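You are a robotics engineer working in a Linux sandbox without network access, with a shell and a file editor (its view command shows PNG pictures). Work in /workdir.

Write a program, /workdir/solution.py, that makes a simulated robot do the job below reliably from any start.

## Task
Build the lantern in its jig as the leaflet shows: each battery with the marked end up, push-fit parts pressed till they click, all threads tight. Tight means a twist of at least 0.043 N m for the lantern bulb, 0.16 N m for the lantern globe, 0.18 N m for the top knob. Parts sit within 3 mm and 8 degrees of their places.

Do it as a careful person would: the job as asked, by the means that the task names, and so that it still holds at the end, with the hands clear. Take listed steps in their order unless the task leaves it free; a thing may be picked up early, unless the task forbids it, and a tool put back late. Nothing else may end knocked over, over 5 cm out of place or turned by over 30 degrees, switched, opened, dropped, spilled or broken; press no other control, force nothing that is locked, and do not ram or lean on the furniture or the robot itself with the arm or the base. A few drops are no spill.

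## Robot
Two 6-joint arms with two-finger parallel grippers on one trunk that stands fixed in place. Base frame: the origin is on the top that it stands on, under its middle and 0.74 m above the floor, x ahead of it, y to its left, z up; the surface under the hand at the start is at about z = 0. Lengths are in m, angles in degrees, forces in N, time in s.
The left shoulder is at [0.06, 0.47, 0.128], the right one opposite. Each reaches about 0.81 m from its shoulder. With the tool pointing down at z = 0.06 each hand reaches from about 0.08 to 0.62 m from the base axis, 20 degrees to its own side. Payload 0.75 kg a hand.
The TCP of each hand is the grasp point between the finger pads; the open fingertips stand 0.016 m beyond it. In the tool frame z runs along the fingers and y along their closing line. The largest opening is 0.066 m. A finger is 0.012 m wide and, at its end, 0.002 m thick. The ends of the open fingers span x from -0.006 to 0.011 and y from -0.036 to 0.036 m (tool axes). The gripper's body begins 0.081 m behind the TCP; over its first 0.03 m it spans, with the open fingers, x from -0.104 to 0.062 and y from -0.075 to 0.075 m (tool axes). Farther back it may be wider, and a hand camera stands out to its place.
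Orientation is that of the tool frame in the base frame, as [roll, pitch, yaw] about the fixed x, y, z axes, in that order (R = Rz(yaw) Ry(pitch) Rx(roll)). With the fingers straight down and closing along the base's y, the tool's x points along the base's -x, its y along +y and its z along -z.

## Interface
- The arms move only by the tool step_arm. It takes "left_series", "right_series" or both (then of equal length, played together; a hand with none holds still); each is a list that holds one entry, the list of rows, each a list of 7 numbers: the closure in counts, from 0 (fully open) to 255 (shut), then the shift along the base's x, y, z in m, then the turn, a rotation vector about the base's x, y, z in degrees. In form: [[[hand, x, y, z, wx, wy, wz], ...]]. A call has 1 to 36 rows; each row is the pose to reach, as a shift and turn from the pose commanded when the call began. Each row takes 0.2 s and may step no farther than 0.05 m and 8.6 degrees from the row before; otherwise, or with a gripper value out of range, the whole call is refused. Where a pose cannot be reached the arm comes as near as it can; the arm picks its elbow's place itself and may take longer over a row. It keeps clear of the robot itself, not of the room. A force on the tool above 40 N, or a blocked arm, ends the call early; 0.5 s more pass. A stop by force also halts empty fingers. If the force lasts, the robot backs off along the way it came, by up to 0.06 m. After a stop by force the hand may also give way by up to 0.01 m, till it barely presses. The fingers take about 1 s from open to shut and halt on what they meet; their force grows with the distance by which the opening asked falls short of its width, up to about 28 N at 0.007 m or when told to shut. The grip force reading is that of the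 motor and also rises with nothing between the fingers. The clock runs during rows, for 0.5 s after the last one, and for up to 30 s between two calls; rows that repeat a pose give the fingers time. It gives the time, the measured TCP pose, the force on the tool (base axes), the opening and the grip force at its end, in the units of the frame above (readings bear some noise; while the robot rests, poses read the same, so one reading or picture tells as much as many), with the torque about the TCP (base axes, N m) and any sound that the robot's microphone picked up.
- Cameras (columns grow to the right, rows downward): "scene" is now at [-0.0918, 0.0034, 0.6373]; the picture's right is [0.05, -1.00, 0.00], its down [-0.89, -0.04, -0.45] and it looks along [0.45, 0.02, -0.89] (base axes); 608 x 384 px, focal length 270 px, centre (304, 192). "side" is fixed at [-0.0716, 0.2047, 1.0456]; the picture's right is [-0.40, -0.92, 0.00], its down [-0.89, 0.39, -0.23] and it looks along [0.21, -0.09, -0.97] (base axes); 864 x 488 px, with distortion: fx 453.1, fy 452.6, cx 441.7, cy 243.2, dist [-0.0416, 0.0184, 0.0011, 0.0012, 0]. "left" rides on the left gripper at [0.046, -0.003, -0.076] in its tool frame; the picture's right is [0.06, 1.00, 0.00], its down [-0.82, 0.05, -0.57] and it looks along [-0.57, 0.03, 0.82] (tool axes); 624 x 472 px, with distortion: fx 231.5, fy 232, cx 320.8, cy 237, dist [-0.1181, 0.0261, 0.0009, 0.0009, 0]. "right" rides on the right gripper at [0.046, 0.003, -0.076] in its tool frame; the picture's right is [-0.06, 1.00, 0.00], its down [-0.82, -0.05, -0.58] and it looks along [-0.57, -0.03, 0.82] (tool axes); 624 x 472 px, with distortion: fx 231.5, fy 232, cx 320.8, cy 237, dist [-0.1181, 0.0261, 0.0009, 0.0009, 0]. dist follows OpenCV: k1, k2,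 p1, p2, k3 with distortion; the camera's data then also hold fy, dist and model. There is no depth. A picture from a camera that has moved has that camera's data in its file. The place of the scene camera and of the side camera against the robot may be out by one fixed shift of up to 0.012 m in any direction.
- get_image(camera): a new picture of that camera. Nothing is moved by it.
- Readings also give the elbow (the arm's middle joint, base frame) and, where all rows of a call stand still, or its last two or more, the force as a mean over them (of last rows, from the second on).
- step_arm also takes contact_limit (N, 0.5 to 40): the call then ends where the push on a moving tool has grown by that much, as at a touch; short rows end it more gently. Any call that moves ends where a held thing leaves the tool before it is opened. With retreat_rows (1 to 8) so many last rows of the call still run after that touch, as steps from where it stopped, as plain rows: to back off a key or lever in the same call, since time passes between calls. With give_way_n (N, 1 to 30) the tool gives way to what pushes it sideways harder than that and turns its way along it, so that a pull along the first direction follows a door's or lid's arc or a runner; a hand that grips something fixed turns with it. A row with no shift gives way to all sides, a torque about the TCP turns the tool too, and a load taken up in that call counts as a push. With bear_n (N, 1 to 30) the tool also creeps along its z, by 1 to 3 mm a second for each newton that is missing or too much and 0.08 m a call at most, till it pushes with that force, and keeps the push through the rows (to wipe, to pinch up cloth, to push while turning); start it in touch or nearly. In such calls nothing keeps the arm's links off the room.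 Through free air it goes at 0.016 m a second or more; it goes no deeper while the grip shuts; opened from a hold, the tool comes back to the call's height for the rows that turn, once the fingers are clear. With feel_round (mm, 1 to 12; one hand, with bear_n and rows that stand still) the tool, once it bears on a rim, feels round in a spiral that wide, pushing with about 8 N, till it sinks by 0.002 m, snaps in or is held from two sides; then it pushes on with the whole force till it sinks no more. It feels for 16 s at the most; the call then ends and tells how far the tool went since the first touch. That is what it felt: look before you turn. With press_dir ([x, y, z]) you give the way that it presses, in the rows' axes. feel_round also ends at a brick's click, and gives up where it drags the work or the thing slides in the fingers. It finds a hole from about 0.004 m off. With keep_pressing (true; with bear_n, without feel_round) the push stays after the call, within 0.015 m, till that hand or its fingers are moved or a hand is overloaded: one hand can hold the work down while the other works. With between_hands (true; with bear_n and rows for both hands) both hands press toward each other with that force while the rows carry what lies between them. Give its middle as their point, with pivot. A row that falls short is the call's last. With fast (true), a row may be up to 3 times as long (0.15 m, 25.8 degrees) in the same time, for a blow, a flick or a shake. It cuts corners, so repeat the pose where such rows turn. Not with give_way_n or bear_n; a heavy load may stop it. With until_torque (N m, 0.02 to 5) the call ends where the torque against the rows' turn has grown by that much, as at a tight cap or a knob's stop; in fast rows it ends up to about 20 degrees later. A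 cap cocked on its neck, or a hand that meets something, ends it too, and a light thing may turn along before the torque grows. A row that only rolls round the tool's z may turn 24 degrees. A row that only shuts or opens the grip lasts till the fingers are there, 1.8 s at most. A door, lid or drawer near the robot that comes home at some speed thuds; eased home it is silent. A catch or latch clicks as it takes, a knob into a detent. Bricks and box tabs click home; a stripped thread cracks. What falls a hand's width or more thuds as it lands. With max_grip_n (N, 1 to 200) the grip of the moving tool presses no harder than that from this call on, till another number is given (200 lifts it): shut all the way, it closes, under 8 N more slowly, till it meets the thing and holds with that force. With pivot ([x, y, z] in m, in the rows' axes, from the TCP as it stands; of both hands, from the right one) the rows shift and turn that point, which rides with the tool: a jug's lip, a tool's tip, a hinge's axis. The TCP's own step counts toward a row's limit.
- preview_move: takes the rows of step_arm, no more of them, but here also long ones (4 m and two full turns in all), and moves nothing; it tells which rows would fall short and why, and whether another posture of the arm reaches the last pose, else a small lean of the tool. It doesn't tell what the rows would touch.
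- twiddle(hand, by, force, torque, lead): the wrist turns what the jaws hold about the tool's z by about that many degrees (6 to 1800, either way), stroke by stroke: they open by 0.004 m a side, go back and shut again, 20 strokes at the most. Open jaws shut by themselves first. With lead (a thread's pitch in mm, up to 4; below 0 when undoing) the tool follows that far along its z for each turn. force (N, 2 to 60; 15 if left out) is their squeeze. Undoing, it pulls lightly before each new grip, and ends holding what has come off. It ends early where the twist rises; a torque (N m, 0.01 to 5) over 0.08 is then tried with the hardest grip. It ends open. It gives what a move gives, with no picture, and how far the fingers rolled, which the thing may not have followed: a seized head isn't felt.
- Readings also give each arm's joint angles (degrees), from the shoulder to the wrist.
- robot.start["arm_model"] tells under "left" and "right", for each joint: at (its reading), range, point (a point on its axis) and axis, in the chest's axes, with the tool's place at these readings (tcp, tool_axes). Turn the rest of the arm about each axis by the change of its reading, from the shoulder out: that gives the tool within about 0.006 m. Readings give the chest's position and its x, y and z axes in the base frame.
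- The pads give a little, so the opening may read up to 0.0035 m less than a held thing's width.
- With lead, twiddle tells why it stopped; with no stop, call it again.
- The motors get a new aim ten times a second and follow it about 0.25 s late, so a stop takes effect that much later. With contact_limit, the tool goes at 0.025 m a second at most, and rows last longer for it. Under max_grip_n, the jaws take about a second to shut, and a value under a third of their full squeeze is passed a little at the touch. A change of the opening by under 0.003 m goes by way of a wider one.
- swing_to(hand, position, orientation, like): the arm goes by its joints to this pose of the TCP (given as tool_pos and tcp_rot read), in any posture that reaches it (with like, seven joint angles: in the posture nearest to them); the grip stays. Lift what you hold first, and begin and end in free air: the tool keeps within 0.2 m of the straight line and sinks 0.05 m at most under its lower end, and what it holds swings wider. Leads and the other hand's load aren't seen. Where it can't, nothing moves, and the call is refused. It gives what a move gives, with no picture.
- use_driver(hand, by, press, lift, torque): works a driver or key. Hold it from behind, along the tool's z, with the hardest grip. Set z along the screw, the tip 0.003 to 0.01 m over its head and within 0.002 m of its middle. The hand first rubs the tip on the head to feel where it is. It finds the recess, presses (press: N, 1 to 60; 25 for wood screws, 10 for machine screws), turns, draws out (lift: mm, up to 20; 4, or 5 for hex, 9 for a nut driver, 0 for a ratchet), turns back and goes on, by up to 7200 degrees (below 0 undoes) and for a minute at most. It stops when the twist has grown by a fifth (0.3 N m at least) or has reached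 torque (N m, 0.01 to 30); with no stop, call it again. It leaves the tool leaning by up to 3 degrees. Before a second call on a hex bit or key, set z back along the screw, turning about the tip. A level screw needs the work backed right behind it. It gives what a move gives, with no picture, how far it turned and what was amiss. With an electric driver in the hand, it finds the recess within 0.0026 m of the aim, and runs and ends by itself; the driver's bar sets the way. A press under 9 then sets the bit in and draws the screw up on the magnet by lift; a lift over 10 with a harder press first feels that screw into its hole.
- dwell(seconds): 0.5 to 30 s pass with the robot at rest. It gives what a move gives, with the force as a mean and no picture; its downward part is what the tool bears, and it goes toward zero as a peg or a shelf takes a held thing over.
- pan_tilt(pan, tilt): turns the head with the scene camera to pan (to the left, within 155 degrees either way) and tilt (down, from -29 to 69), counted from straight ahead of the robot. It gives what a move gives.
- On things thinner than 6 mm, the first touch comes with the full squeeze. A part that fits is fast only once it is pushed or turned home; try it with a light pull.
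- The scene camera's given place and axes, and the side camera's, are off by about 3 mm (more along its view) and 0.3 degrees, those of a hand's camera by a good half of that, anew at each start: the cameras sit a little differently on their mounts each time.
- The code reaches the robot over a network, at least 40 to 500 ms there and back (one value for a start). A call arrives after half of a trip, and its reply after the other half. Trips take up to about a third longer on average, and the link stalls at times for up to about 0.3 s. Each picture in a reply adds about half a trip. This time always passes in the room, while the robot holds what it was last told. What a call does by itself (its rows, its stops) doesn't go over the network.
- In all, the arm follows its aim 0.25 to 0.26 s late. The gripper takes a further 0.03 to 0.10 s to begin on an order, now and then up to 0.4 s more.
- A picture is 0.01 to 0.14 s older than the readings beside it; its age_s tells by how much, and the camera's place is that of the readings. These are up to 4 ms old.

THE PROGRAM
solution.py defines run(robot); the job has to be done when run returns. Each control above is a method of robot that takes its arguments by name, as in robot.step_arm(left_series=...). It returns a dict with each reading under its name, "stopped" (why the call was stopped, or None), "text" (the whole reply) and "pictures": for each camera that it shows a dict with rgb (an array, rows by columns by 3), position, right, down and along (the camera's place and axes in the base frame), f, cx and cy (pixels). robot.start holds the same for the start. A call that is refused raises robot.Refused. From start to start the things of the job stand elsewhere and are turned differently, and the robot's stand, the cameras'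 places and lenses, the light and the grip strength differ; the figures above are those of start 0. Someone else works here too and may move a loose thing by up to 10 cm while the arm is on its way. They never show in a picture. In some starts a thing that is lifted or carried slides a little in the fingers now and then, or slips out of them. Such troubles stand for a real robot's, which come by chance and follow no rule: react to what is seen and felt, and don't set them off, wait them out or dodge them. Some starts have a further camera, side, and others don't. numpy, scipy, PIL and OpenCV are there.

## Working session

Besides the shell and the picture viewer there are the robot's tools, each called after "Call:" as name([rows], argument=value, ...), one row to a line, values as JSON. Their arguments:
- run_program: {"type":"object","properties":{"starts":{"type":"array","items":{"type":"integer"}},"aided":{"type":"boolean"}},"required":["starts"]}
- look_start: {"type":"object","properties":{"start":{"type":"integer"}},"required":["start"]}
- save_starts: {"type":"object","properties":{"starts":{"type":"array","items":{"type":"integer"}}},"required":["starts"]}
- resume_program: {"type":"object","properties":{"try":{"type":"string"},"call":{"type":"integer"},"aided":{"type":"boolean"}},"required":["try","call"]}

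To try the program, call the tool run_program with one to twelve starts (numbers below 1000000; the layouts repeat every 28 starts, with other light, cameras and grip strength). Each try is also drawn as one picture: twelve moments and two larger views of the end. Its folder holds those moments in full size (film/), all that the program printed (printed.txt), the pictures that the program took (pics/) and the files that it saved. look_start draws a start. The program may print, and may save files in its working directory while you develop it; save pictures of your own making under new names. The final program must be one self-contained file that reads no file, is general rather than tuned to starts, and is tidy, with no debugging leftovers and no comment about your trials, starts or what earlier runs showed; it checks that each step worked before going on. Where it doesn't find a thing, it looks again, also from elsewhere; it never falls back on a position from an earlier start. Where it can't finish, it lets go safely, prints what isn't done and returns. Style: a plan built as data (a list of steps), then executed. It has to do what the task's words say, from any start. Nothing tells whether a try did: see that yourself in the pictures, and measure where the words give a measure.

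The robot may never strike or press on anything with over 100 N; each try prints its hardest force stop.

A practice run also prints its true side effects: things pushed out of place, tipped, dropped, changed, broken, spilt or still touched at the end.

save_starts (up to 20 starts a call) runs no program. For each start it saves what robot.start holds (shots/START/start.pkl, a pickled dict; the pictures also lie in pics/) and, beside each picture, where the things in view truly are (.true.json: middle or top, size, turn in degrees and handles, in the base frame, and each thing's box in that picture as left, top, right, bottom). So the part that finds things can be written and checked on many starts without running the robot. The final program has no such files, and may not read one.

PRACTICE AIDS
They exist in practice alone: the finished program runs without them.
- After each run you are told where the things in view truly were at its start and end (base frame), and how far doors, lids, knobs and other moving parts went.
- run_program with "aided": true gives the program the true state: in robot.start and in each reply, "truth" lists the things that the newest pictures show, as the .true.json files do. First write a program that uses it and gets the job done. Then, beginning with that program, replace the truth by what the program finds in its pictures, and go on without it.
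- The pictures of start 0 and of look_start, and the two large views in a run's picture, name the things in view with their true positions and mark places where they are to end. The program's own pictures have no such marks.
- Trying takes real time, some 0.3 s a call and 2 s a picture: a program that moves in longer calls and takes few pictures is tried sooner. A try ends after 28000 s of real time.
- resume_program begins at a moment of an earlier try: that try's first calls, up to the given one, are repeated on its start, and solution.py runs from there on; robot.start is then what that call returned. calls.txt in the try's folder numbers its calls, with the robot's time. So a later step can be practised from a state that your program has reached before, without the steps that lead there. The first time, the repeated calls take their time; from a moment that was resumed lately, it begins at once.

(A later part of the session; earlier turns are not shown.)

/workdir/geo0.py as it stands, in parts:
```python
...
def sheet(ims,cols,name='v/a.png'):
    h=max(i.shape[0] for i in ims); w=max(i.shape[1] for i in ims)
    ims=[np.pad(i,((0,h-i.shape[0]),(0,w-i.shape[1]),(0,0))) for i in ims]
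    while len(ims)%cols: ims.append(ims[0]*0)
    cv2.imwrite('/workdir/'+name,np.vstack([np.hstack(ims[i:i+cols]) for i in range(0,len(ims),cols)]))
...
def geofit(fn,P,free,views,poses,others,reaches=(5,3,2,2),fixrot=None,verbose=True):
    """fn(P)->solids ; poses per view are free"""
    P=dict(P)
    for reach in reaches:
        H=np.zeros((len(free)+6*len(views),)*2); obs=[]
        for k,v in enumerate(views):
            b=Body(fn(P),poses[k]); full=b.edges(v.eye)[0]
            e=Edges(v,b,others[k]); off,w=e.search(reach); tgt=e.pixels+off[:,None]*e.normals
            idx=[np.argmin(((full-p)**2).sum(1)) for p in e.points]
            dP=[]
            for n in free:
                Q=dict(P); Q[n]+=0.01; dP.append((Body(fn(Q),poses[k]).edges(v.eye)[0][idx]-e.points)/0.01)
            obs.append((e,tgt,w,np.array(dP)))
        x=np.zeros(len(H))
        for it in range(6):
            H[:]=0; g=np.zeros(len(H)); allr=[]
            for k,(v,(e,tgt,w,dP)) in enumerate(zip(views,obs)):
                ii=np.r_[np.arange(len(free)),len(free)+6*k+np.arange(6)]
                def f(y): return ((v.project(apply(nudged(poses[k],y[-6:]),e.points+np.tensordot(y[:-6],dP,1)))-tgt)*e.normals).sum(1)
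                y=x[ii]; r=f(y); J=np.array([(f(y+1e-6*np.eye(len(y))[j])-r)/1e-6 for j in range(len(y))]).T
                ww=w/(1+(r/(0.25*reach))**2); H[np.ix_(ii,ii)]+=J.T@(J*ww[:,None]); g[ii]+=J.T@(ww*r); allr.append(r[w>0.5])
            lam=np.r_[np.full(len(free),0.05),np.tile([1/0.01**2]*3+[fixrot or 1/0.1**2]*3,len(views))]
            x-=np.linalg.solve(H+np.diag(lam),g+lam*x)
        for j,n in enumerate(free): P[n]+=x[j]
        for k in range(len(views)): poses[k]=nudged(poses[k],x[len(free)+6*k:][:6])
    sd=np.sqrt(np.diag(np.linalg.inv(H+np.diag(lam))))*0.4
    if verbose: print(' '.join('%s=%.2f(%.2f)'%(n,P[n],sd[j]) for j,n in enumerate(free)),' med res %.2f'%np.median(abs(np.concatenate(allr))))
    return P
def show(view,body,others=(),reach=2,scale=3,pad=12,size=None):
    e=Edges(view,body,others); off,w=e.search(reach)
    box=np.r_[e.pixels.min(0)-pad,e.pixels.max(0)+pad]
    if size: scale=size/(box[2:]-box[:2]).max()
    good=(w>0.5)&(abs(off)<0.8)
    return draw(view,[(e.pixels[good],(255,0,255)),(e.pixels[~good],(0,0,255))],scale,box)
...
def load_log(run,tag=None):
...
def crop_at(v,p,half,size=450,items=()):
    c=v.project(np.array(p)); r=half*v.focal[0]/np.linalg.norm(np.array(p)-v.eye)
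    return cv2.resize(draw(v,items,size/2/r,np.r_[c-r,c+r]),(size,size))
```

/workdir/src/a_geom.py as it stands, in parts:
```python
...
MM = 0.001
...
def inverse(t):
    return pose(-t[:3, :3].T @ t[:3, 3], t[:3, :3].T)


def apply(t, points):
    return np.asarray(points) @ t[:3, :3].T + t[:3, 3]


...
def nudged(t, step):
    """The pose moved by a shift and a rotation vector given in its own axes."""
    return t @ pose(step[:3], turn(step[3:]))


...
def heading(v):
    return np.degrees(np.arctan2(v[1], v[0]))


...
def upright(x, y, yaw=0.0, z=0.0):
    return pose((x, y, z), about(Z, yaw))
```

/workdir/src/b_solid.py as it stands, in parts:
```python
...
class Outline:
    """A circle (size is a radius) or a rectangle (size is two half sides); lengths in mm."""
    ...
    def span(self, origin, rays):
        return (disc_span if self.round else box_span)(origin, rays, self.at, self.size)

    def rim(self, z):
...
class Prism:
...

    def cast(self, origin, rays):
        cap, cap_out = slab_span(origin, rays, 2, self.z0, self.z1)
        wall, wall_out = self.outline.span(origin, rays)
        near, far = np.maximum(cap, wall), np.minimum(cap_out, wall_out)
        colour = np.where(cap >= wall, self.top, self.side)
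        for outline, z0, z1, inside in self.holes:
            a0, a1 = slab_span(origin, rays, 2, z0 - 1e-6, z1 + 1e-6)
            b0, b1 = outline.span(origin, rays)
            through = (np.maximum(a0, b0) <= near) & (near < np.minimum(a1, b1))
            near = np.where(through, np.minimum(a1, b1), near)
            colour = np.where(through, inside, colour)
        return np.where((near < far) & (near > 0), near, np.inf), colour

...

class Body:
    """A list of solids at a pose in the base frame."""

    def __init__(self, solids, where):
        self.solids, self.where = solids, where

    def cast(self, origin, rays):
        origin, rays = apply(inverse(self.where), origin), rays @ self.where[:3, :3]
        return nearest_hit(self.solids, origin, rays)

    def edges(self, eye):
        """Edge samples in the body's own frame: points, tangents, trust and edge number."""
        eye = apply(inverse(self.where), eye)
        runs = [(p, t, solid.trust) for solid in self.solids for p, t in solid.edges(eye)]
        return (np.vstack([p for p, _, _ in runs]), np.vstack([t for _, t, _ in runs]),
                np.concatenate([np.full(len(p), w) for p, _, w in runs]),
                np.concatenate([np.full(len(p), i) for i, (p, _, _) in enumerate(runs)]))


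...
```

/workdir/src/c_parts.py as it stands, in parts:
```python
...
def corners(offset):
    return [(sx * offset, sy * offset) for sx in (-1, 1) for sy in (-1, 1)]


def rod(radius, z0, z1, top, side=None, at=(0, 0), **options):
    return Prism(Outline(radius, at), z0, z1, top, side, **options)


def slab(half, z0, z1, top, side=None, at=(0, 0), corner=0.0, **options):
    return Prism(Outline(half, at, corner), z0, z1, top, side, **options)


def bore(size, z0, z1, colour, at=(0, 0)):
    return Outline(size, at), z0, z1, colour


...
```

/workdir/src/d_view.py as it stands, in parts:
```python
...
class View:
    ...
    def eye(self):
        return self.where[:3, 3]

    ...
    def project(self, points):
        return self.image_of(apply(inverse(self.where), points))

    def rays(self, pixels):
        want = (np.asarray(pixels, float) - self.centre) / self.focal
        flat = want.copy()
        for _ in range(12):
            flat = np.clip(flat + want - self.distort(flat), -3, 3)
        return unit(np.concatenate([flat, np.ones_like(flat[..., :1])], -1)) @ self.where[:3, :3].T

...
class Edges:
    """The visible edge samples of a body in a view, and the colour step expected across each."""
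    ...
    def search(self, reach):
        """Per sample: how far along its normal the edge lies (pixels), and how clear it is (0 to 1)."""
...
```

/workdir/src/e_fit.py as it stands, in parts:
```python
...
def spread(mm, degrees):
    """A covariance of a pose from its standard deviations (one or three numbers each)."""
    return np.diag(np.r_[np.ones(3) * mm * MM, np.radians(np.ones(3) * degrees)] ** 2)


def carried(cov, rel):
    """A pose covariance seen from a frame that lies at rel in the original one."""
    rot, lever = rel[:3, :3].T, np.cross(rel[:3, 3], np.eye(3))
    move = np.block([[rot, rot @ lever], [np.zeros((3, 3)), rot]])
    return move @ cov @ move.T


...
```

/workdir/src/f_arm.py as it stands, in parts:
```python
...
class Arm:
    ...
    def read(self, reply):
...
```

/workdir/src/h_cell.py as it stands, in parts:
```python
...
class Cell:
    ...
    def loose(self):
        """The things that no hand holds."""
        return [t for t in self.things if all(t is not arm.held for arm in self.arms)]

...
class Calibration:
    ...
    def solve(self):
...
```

View /workdir/v/a.png

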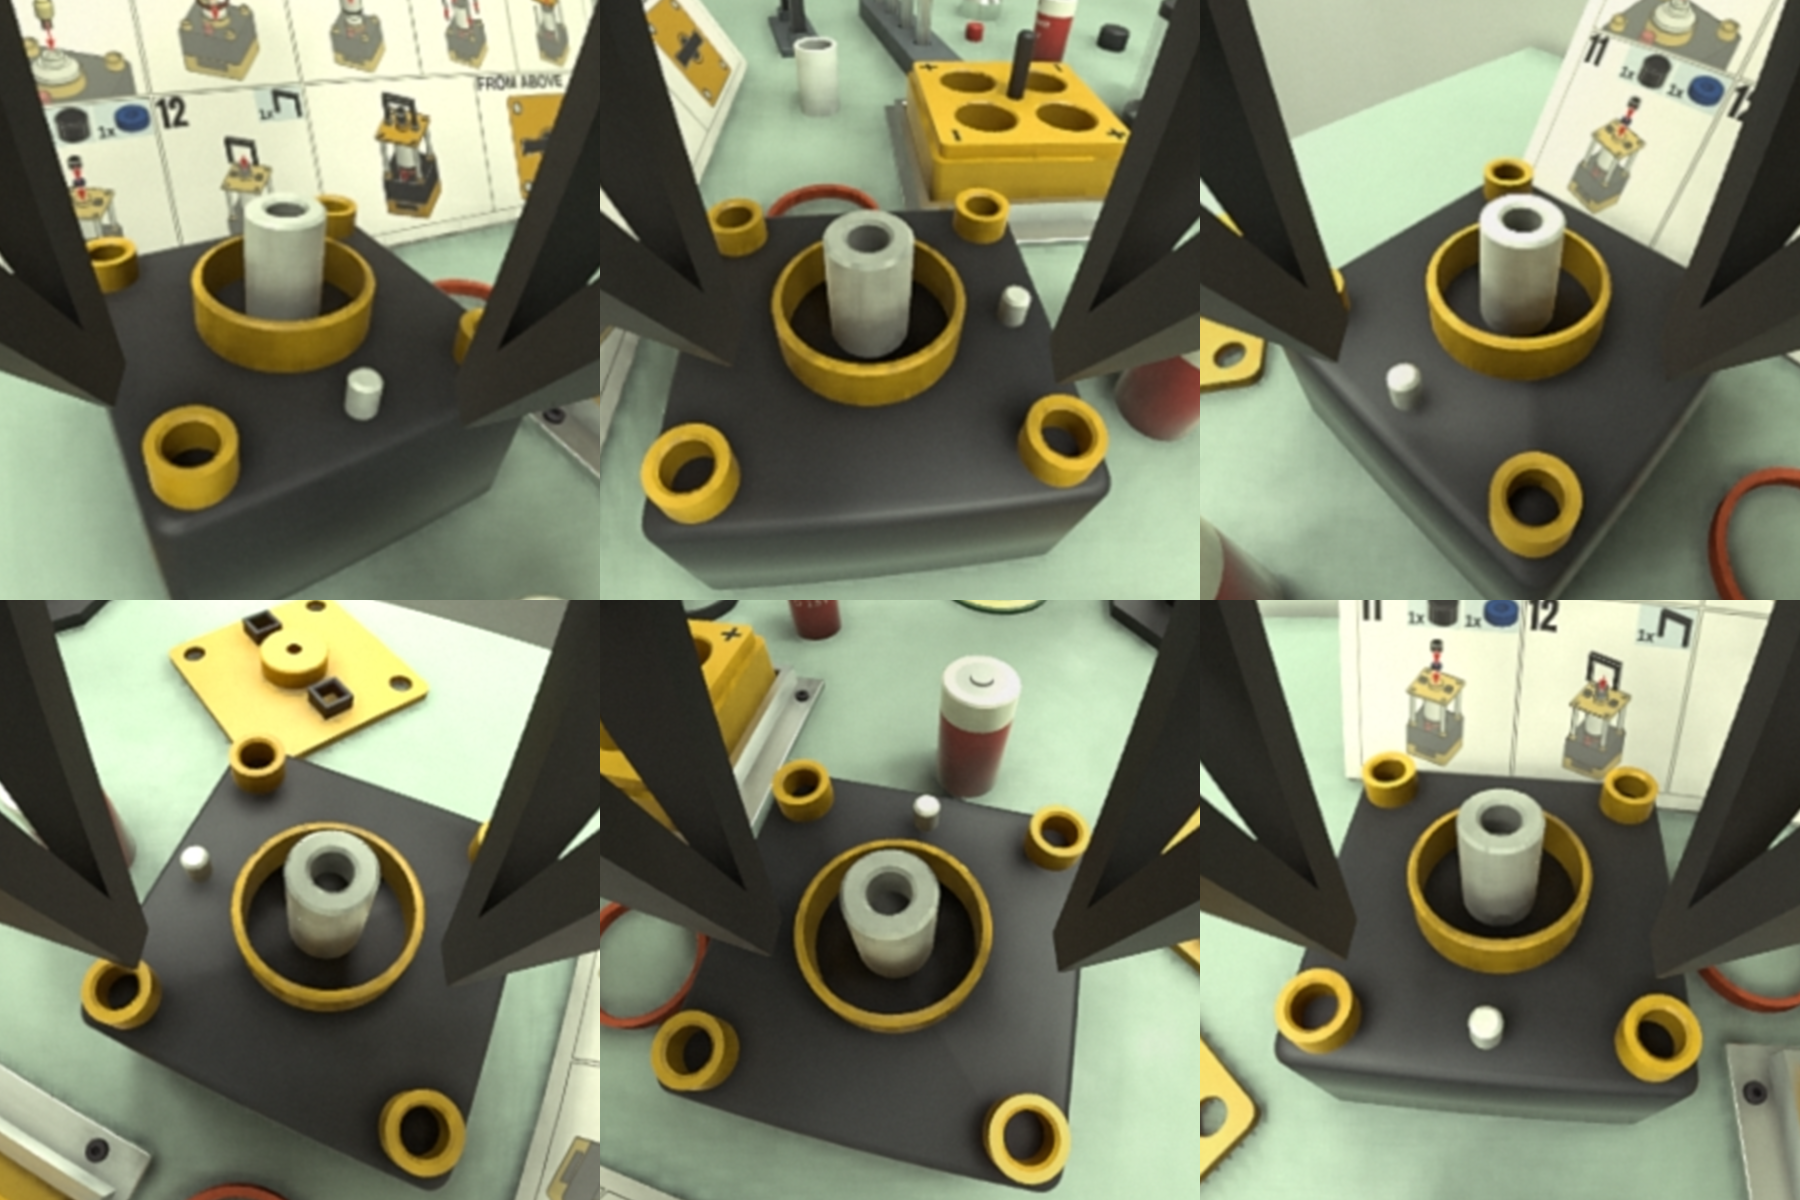

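View /workdir/v/b.png

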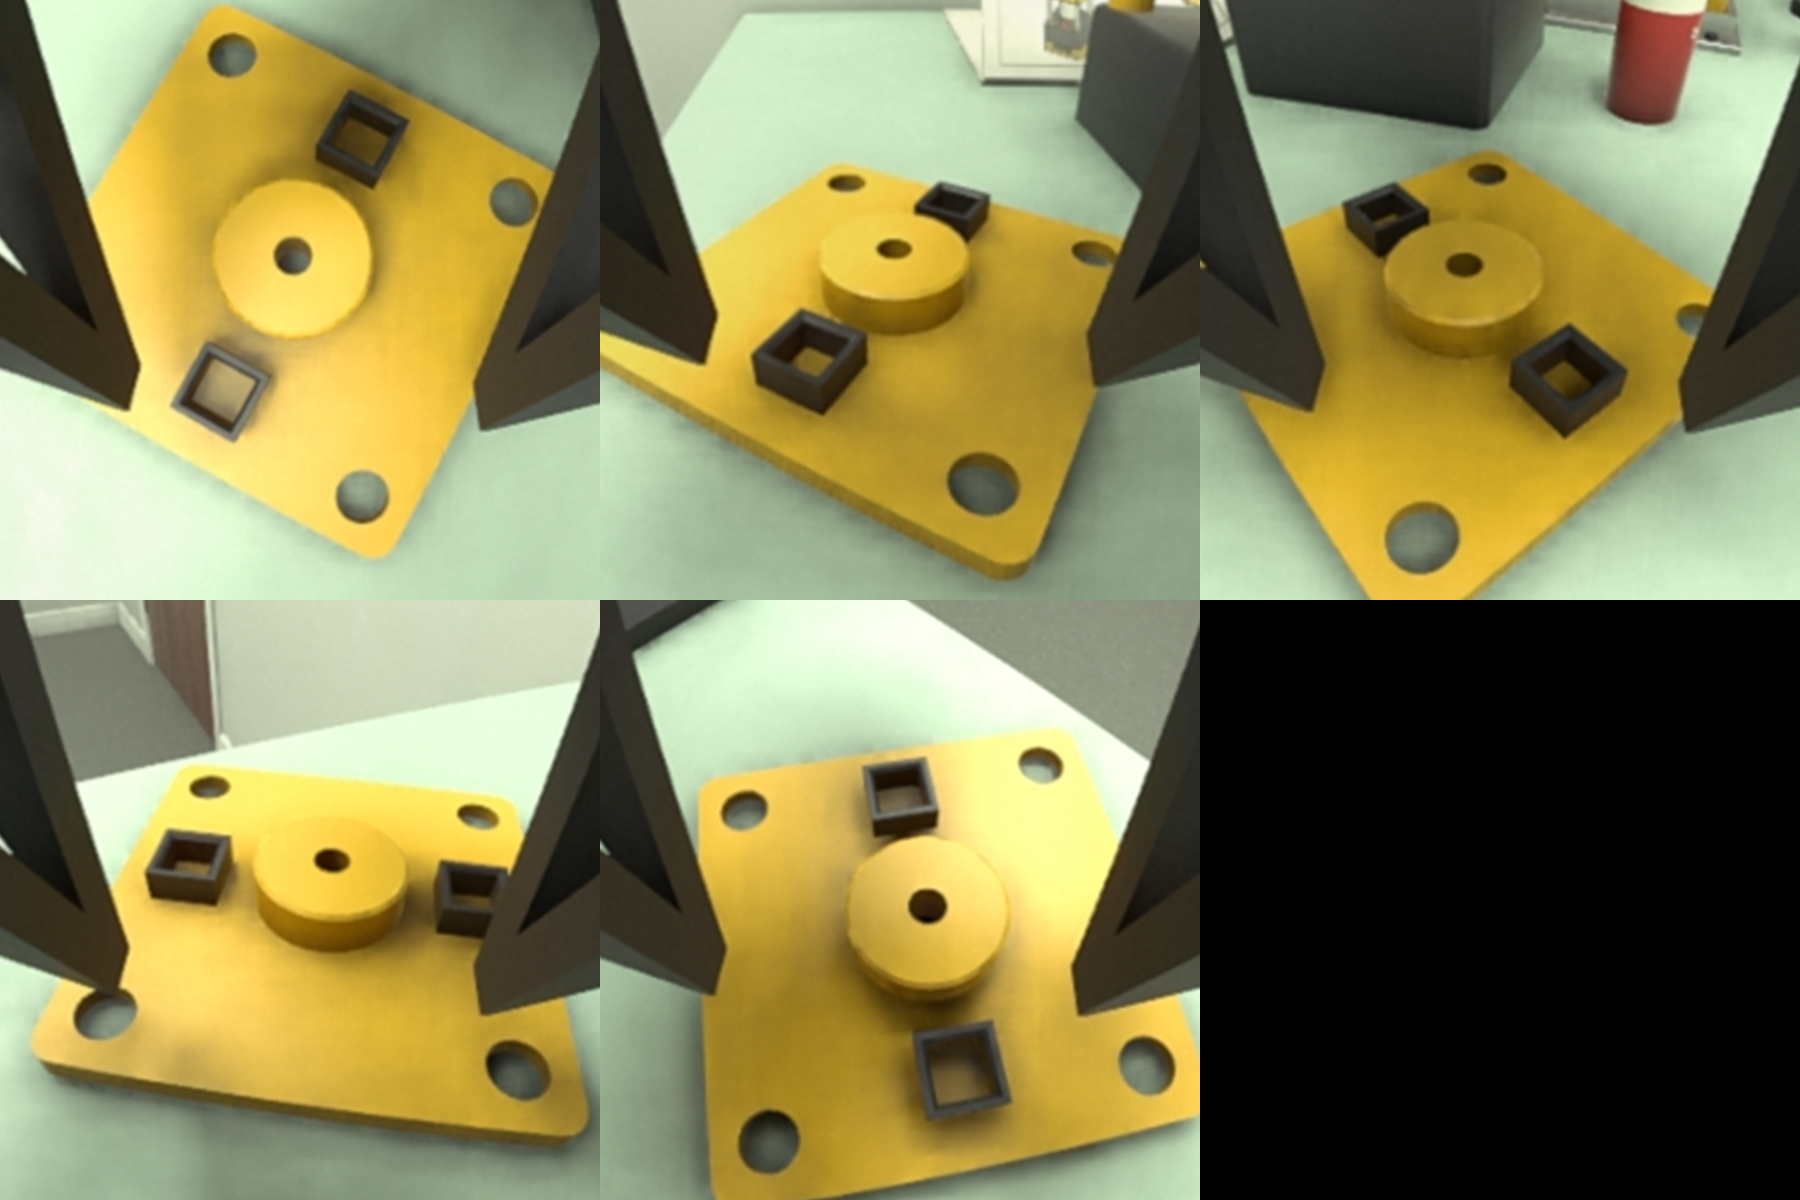

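```bash
cd /workdir; cat > t.py <<'EOF'
from geo0 import *
V,cell,D=load_log('007')
T={t['name']:np.array(t['centre']) for t in D['start']['truth']}
T['knob']=np.array([.11,-.105,.01]); T['handle']=np.array([.42,-.12,.045]); T['rack']=np.array([.326,-.06,.02])
ims=[]
for tag,h,n in (('contact disc',.05,2),('globe gasket',.04,2),('diffuser tube',.04,2),('sealing washer',.025,2),('switch button',.02,2),('reflector cone',.035,4),('lantern bulb',.028,4),('knob',.03,2)):
    for v in [v for v in V if v.tag==tag][-n:]: ims.append(crop_at(v,T[tag],h,360))
sheet(ims,5,'v/a.png'); ims=[]
for tag,h,n in (('lantern globe',.09,4),('handle',.075,5),('rack',.12,2),('guard bar',.08,1)):
    for v in [v for v in V if v.tag==tag][:n]: ims.append(crop_at(v,T[tag],h,450))
sheet(ims,4,'v/b.png')
EOF
python3 t.py
```

```text
(no output)
```

View /workdir/v/a.png

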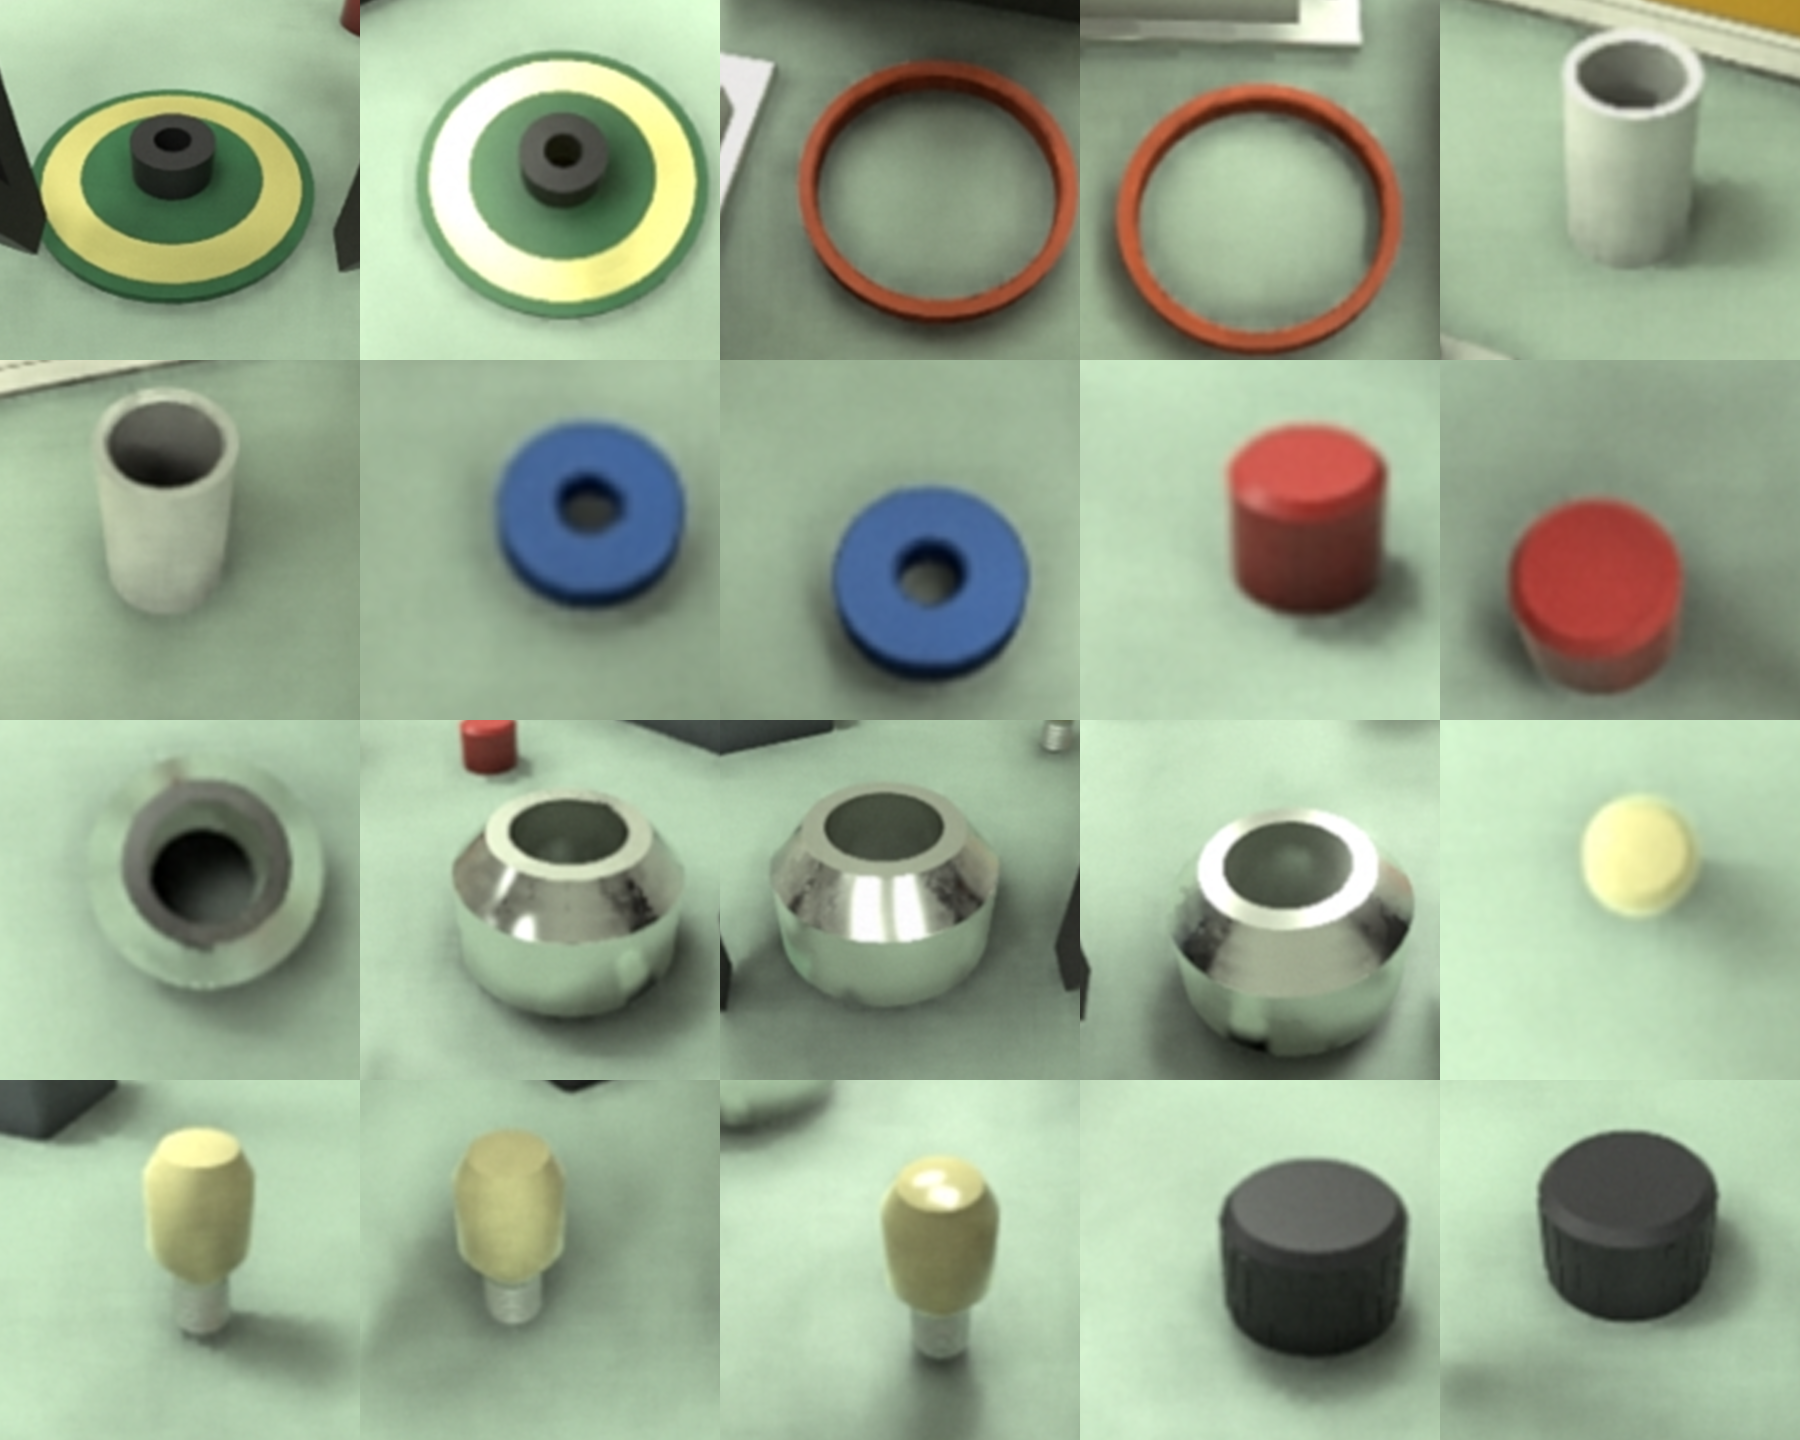

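View /workdir/v/b.png

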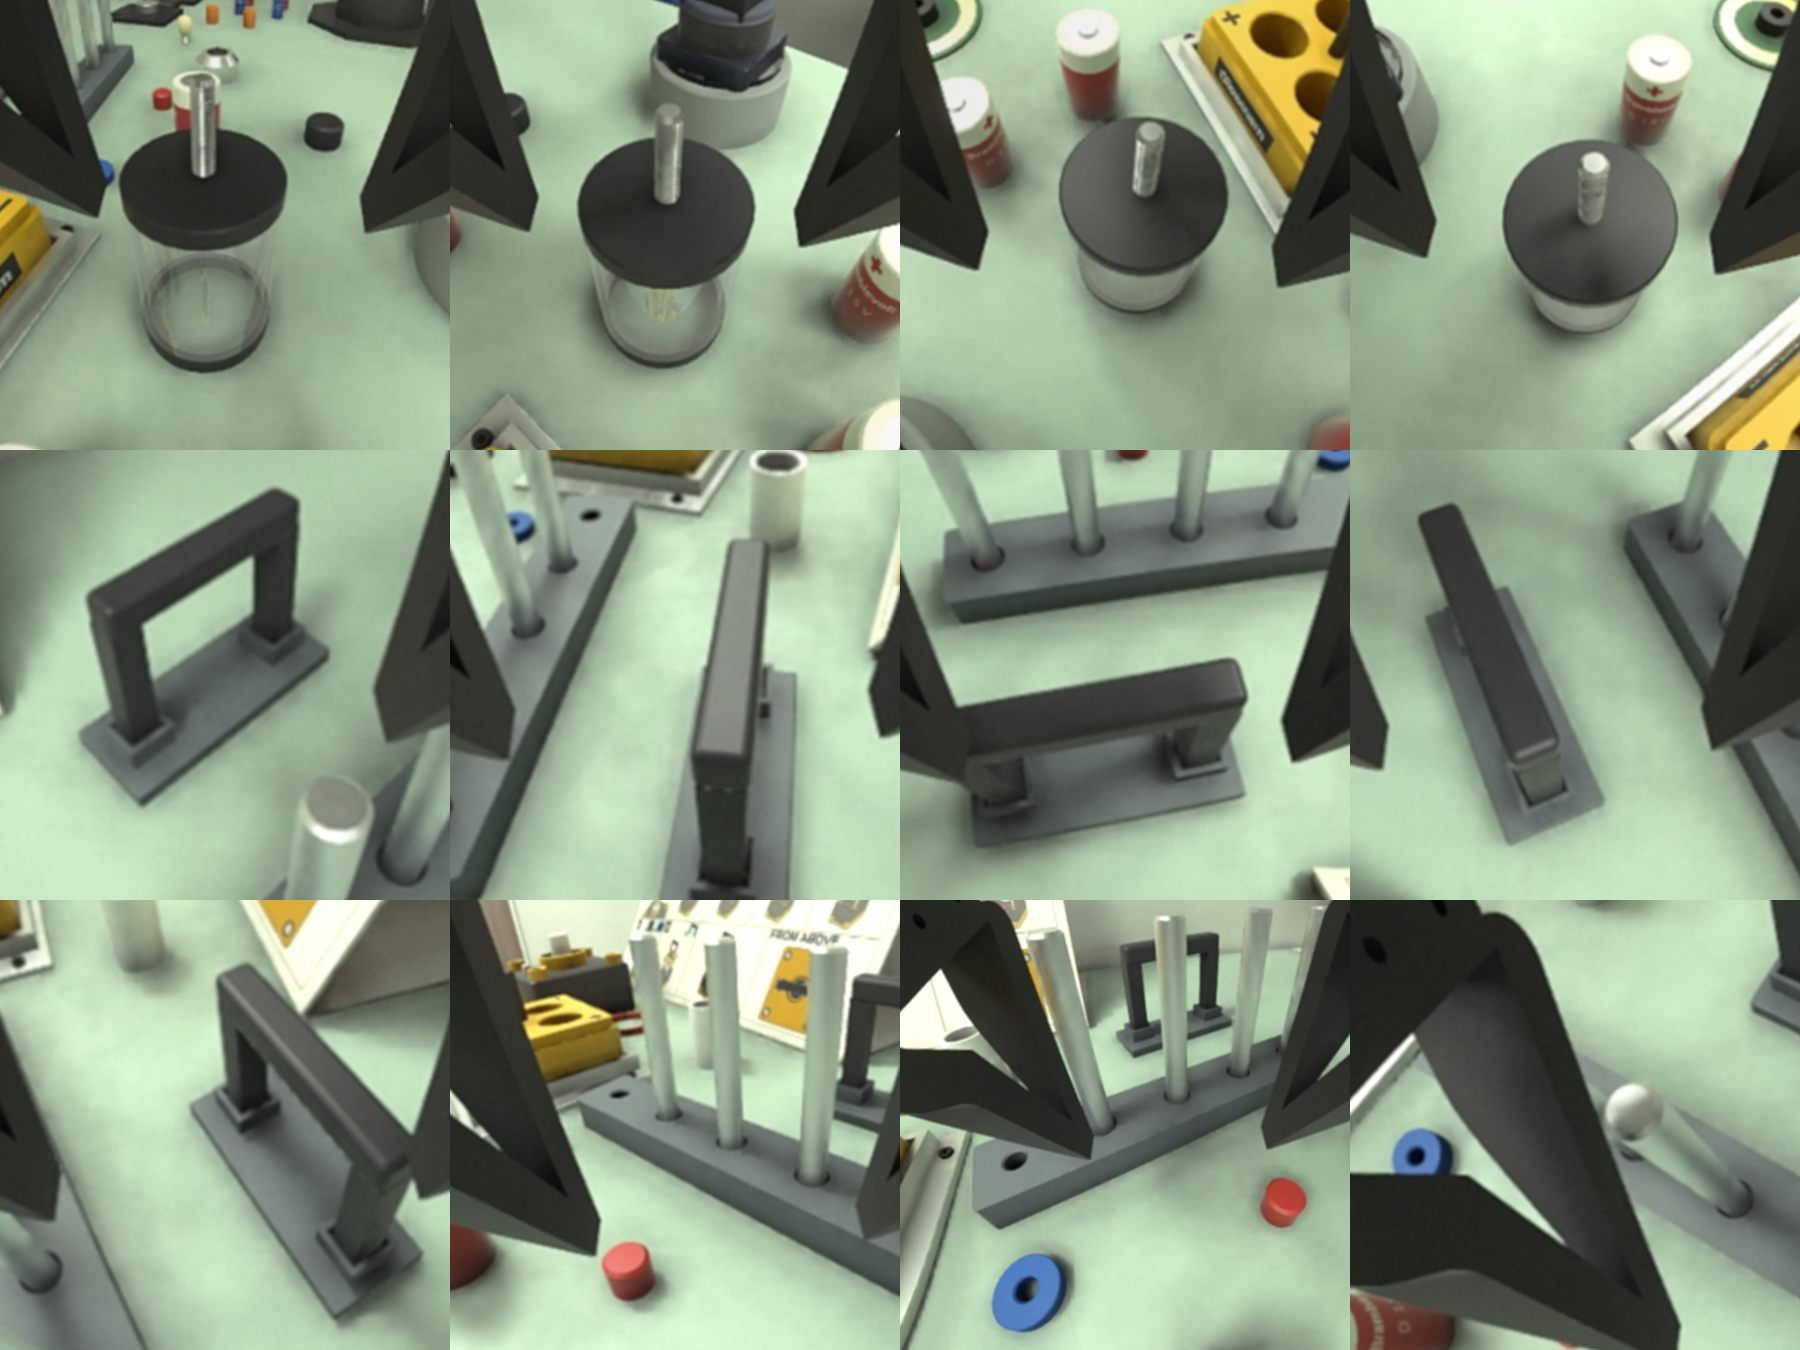

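```bash
cd /workdir; python3 - <<'EOF'
s=open('src/b_solid.py').read()
s=s.replace('''        wall, wall_out = self.outline.span(origin, rays)
        near, far''','''        wall, wall_out = self.walls(origin, rays)
        near, far''')
s=s.replace('''    def cast(self, origin, rays):
        cap, cap_out''','''    def walls(self, origin, rays):
        return self.outline.span(origin, rays)

    def cast(self, origin, rays):
        cap, cap_out''')
s=s.replace('''class Body:
''','''class Taper(Prism):
    """A cone's frustum with the radius r0 at z0 and r1 at z1."""

    def __init__(self, r0, r1, z0, z1, top, side=None, **options):
        super().__init__(Outline(max(r0, r1)), z0, z1, top, side, **options)
        self.ends = Outline(r0), Outline(r1)
        self.slope = (r1 - r0) / (z1 - z0)

    def walls(self, origin, rays):
        radius, growth = self.ends[0].size + self.slope * (origin[2] - self.z0), self.slope * rays[:, 2]
        a = rays[:, 0] ** 2 + rays[:, 1] ** 2 - growth ** 2
        a = np.where(np.abs(a) < 1e-12, 1e-12, a)
        b = (rays[:, :2] @ origin[:2] - radius * growth) / a
        square = b * b - (origin[:2] @ origin[:2] - radius ** 2) / a
        low, high = -b - np.sqrt(np.abs(square)), -b + np.sqrt(np.abs(square))
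        near = np.where(a > 0, np.where(square > 0, low, np.inf), np.where(growth > 0, high, -np.inf))
        return near, np.where(a > 0, high, np.where(growth > 0, np.inf, low))

    def edges(self, eye):
        out = self.ends[1].rim(self.z1) * ('t' in self.wanted) + self.ends[0].rim(self.z0) * ('b' in self.wanted)
        return out + [rim for outline, _, z1, _ in self.holes for rim in outline.rim(z1) if 'h' in self.wanted]


class Body:
''')
open('src/b_solid.py','w').write(s)
EOF
cat >> geo0.py <<'EOF'
def geofit2(fn,P,free,views,where,reaches=(8,5,3,2,2),loose=(5,5,2,.01,.01,5),doubt=(.4,.12),others=(),prior=2.0,quiet=False):
    """shared pose + per-view doubt + geometry"""
    P=dict(P); P0=dict(P); nf=len(free); N=nf+6+6*len(views); x=np.zeros(N)
    S=np.zeros((N,N)); S[:nf,:nf]=np.eye(nf)/prior**2; S[nf:nf+6,nf:nf+6]=np.linalg.inv(spread(np.array(loose[:3]),np.array(loose[3:])))
    for k,v in enumerate(views):
        i=nf+6+6*k; S[i:i+6,i:i+6]=np.linalg.inv(carried(spread(*doubt),inverse(v.where)@where)+spread(.03,.03))
    for reach in reaches:
        P={**P0,**{n:P0[n]+x[j] for j,n in enumerate(free)}}; xs=x[:nf].copy(); obs=[]
        for k,v in enumerate(views):
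            T=nudged(where,x[nf:nf+6]+x[nf+6+6*k:][:6]); b=Body(fn(P),T); full=b.edges(v.eye)[0]
            e=Edges(v,b,list(v.others)+list(others))
            if not len(e): obs.append(None); continue
            off,w=e.search(reach); tgt=e.pixels+off[:,None]*e.normals; idx=cdist(e.points,full).argmin(1); dP=[]
            for n in free:
                Q=dict(P); Q[n]+=0.001; f2=Body(fn(Q),T).edges(v.eye)[0]
                dP.append((f2[idx]-e.points)/0.001 if len(f2)==len(full) else 0*e.points)
            obs.append((e,tgt,w*e.trust,np.array(dP).reshape(nf,len(e),3)))
        for it in range(4):
            H=S.copy(); g=S@x; allr=[]
            for k,v in enumerate(views):
                if obs[k] is None: continue
                e,tgt,w,dP=obs[k]; ii=np.r_[np.arange(nf+6),nf+6+6*k+np.arange(6)]
                def f(y): return ((v.project(apply(nudged(where,y[nf:nf+6]+y[-6:]),e.points+np.tensordot(y[:nf]-xs,dP,1)))-tgt)*e.normals).sum(1)
                y=x[ii]; r=f(y); J=np.array([(f(y+1e-6*np.eye(len(y))[j])-r)/1e-6 for j in range(len(y))]).T
                ww=w/(1+(r/(0.25*reach))**2)/.5**2; H[np.ix_(ii,ii)]+=J.T@(J*ww[:,None]); g[ii]+=J.T@(ww*r); allr.append(r[w>0.3])
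            x-=np.linalg.solve(H,g)
    P={**P0,**{n:P0[n]+x[j] for j,n in enumerate(free)}}; sd=np.sqrt(np.diag(np.linalg.inv(H)))
    W=nudged(where,x[nf:nf+6]); poses=[nudged(where,x[nf:nf+6]+x[nf+6+6*k:][:6]) for k in range(len(views))]
    if not quiet:
        print(' '.join('%s=%.2f(%.2f)'%(n,P[n],sd[j]) for j,n in enumerate(free)),' med res %.2f'%np.median(abs(np.concatenate(allr))))
        print('   at',W[:3,3]/MM,'sd z %.2f'%(sd[nf+2]/MM),'yaw %.1f'%heading(W[:3,0]),'view shifts',np.array([np.linalg.norm(x[nf+6+6*k:][:3])/MM for k in range(len(views))]))
    return P,W,poses
def shown(views,solids,poses,size=450,others=()):
    return [cv2.resize(np.pad(im,((0,max(im.shape[:2])-im.shape[0]),(0,max(im.shape[:2])-im.shape[1]),(0,0))),(size,size)) for im in
            (show(v,Body(solids,T),list(v.others)+list(others),size=size) for v,T in zip(views,poses))]
EOF
cat > g1.py <<'EOF'
from geo0 import *
V,cell,D=load_log('007')
T={t['name']:t for t in D['start']['truth']}
def go(tag,fn,P,at=None,yaw=0,fixed=(),**kw):
    views=[v for v in V if v.tag==tag]; c=np.array(T[tag]['centre'][:2])+(-.0012,.0003) if at is None else at
    print(tag); P,W,poses=geofit2(fn,P,[k for k in P if k not in fixed],views,upright(*c,yaw,.001),**kw)
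    return shown(views,fn(P),poses,kw.get('size',450))
def cover(P):
    g=lambda k:P[k]
    return [slab((g('h'),g('h')),0,g('top'),'black',corner=6,edges='tb',trust=.3),
            rod(g('R'),g('top'),g('Rz'),'yellow','ochre',holes=[bore(g('r'),0,g('Rz'),'well')]),
            rod(g('s'),g('top'),g('sz')-1,'white','chalk',holes=[bore(g('si'),70,199,'black')],edges='tf'),
            Taper(g('s'),g('s')-1,g('sz')-1,g('sz'),'white',holes=[bore(g('si'),70,g('sz'),'black')],edges='th'),
            rod(g('p'),g('top'),g('pz'),'white',at=(-g('px'),0)),
            *[rod(g('c'),g('top'),g('cz'),'yellow','ochre',at=at,holes=[bore(g('ci'),0,g('cz'),'well',at)]) for at in corners(g('co'))]]
def hood(P):
    g=lambda k:P[k]
    return [slab((g('h'),g('h')),0,g('t'),'yellow','ochre',corner=7,edges='tbh',holes=[bore(g('ci'),0,g('t'),'well',at) for at in corners(g('co'))]),
            rod(g('R'),g('t'),g('Rz'),'yellow','ochre',holes=[bore(g('r'),0,g('Rz'),'well')]),
            *[slab((g('s'),g('s')),g('t'),g('sz'),'black',at=(0,y),holes=[bore((g('si'),g('si')),0,g('sz'),'pit',(0,y))]) for y in (-g('sy'),g('sy'))]]
if __name__=='__main__':
    ims=go('battery cover',cover,dict(h=56,top=58,R=26,r=23.5,Rz=72,s=10,si=5,sz=89,p=3.8,pz=67,px=43,c=9,ci=6.3,cz=68,co=45))
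    ims+=go('lantern hood',hood,dict(h=56,t=4,ci=6.5,co=45,R=18,r=4.5,Rz=18,s=8.5,si=6.3,sz=14,sy=36),yaw=146-90)
    sheet(ims,4)
EOF
python3 g1.py
```

```text
battery cover
h=52.38(0.16) top=58.46(0.75) R=25.19(0.06) r=22.53(0.06) Rz=72.50(0.74) s=10.57(0.04) si=4.72(0.06) sz=91.60(0.74) p=5.46(0.07) pz=67.36(0.79) px=47.18(0.14) c=8.51(0.04) ci=5.29(0.05) cz=65.74(0.74) co=44.11(0.10)  med res 0.61
   at [392.42 280.46   2.13] sd z 0.79 yaw -0.2 view shifts [3.52 3.88 4.38 3.87 2.45 2.32]
lantern hood
h=55.35(0.15) t=5.72(0.15) ci=5.15(0.06) co=43.86(0.12) R=18.53(0.09) r=3.94(0.10) Rz=18.86(0.19) s=7.87(0.07) si=7.73(0.12) sz=13.22(0.19) sy=34.48(0.15)  med res 0.62
   at [315.11 434.75  -0.05] sd z 0.40 yaw 55.8 view shifts [0.51 1.85 0.1  1.35 2.22]
```

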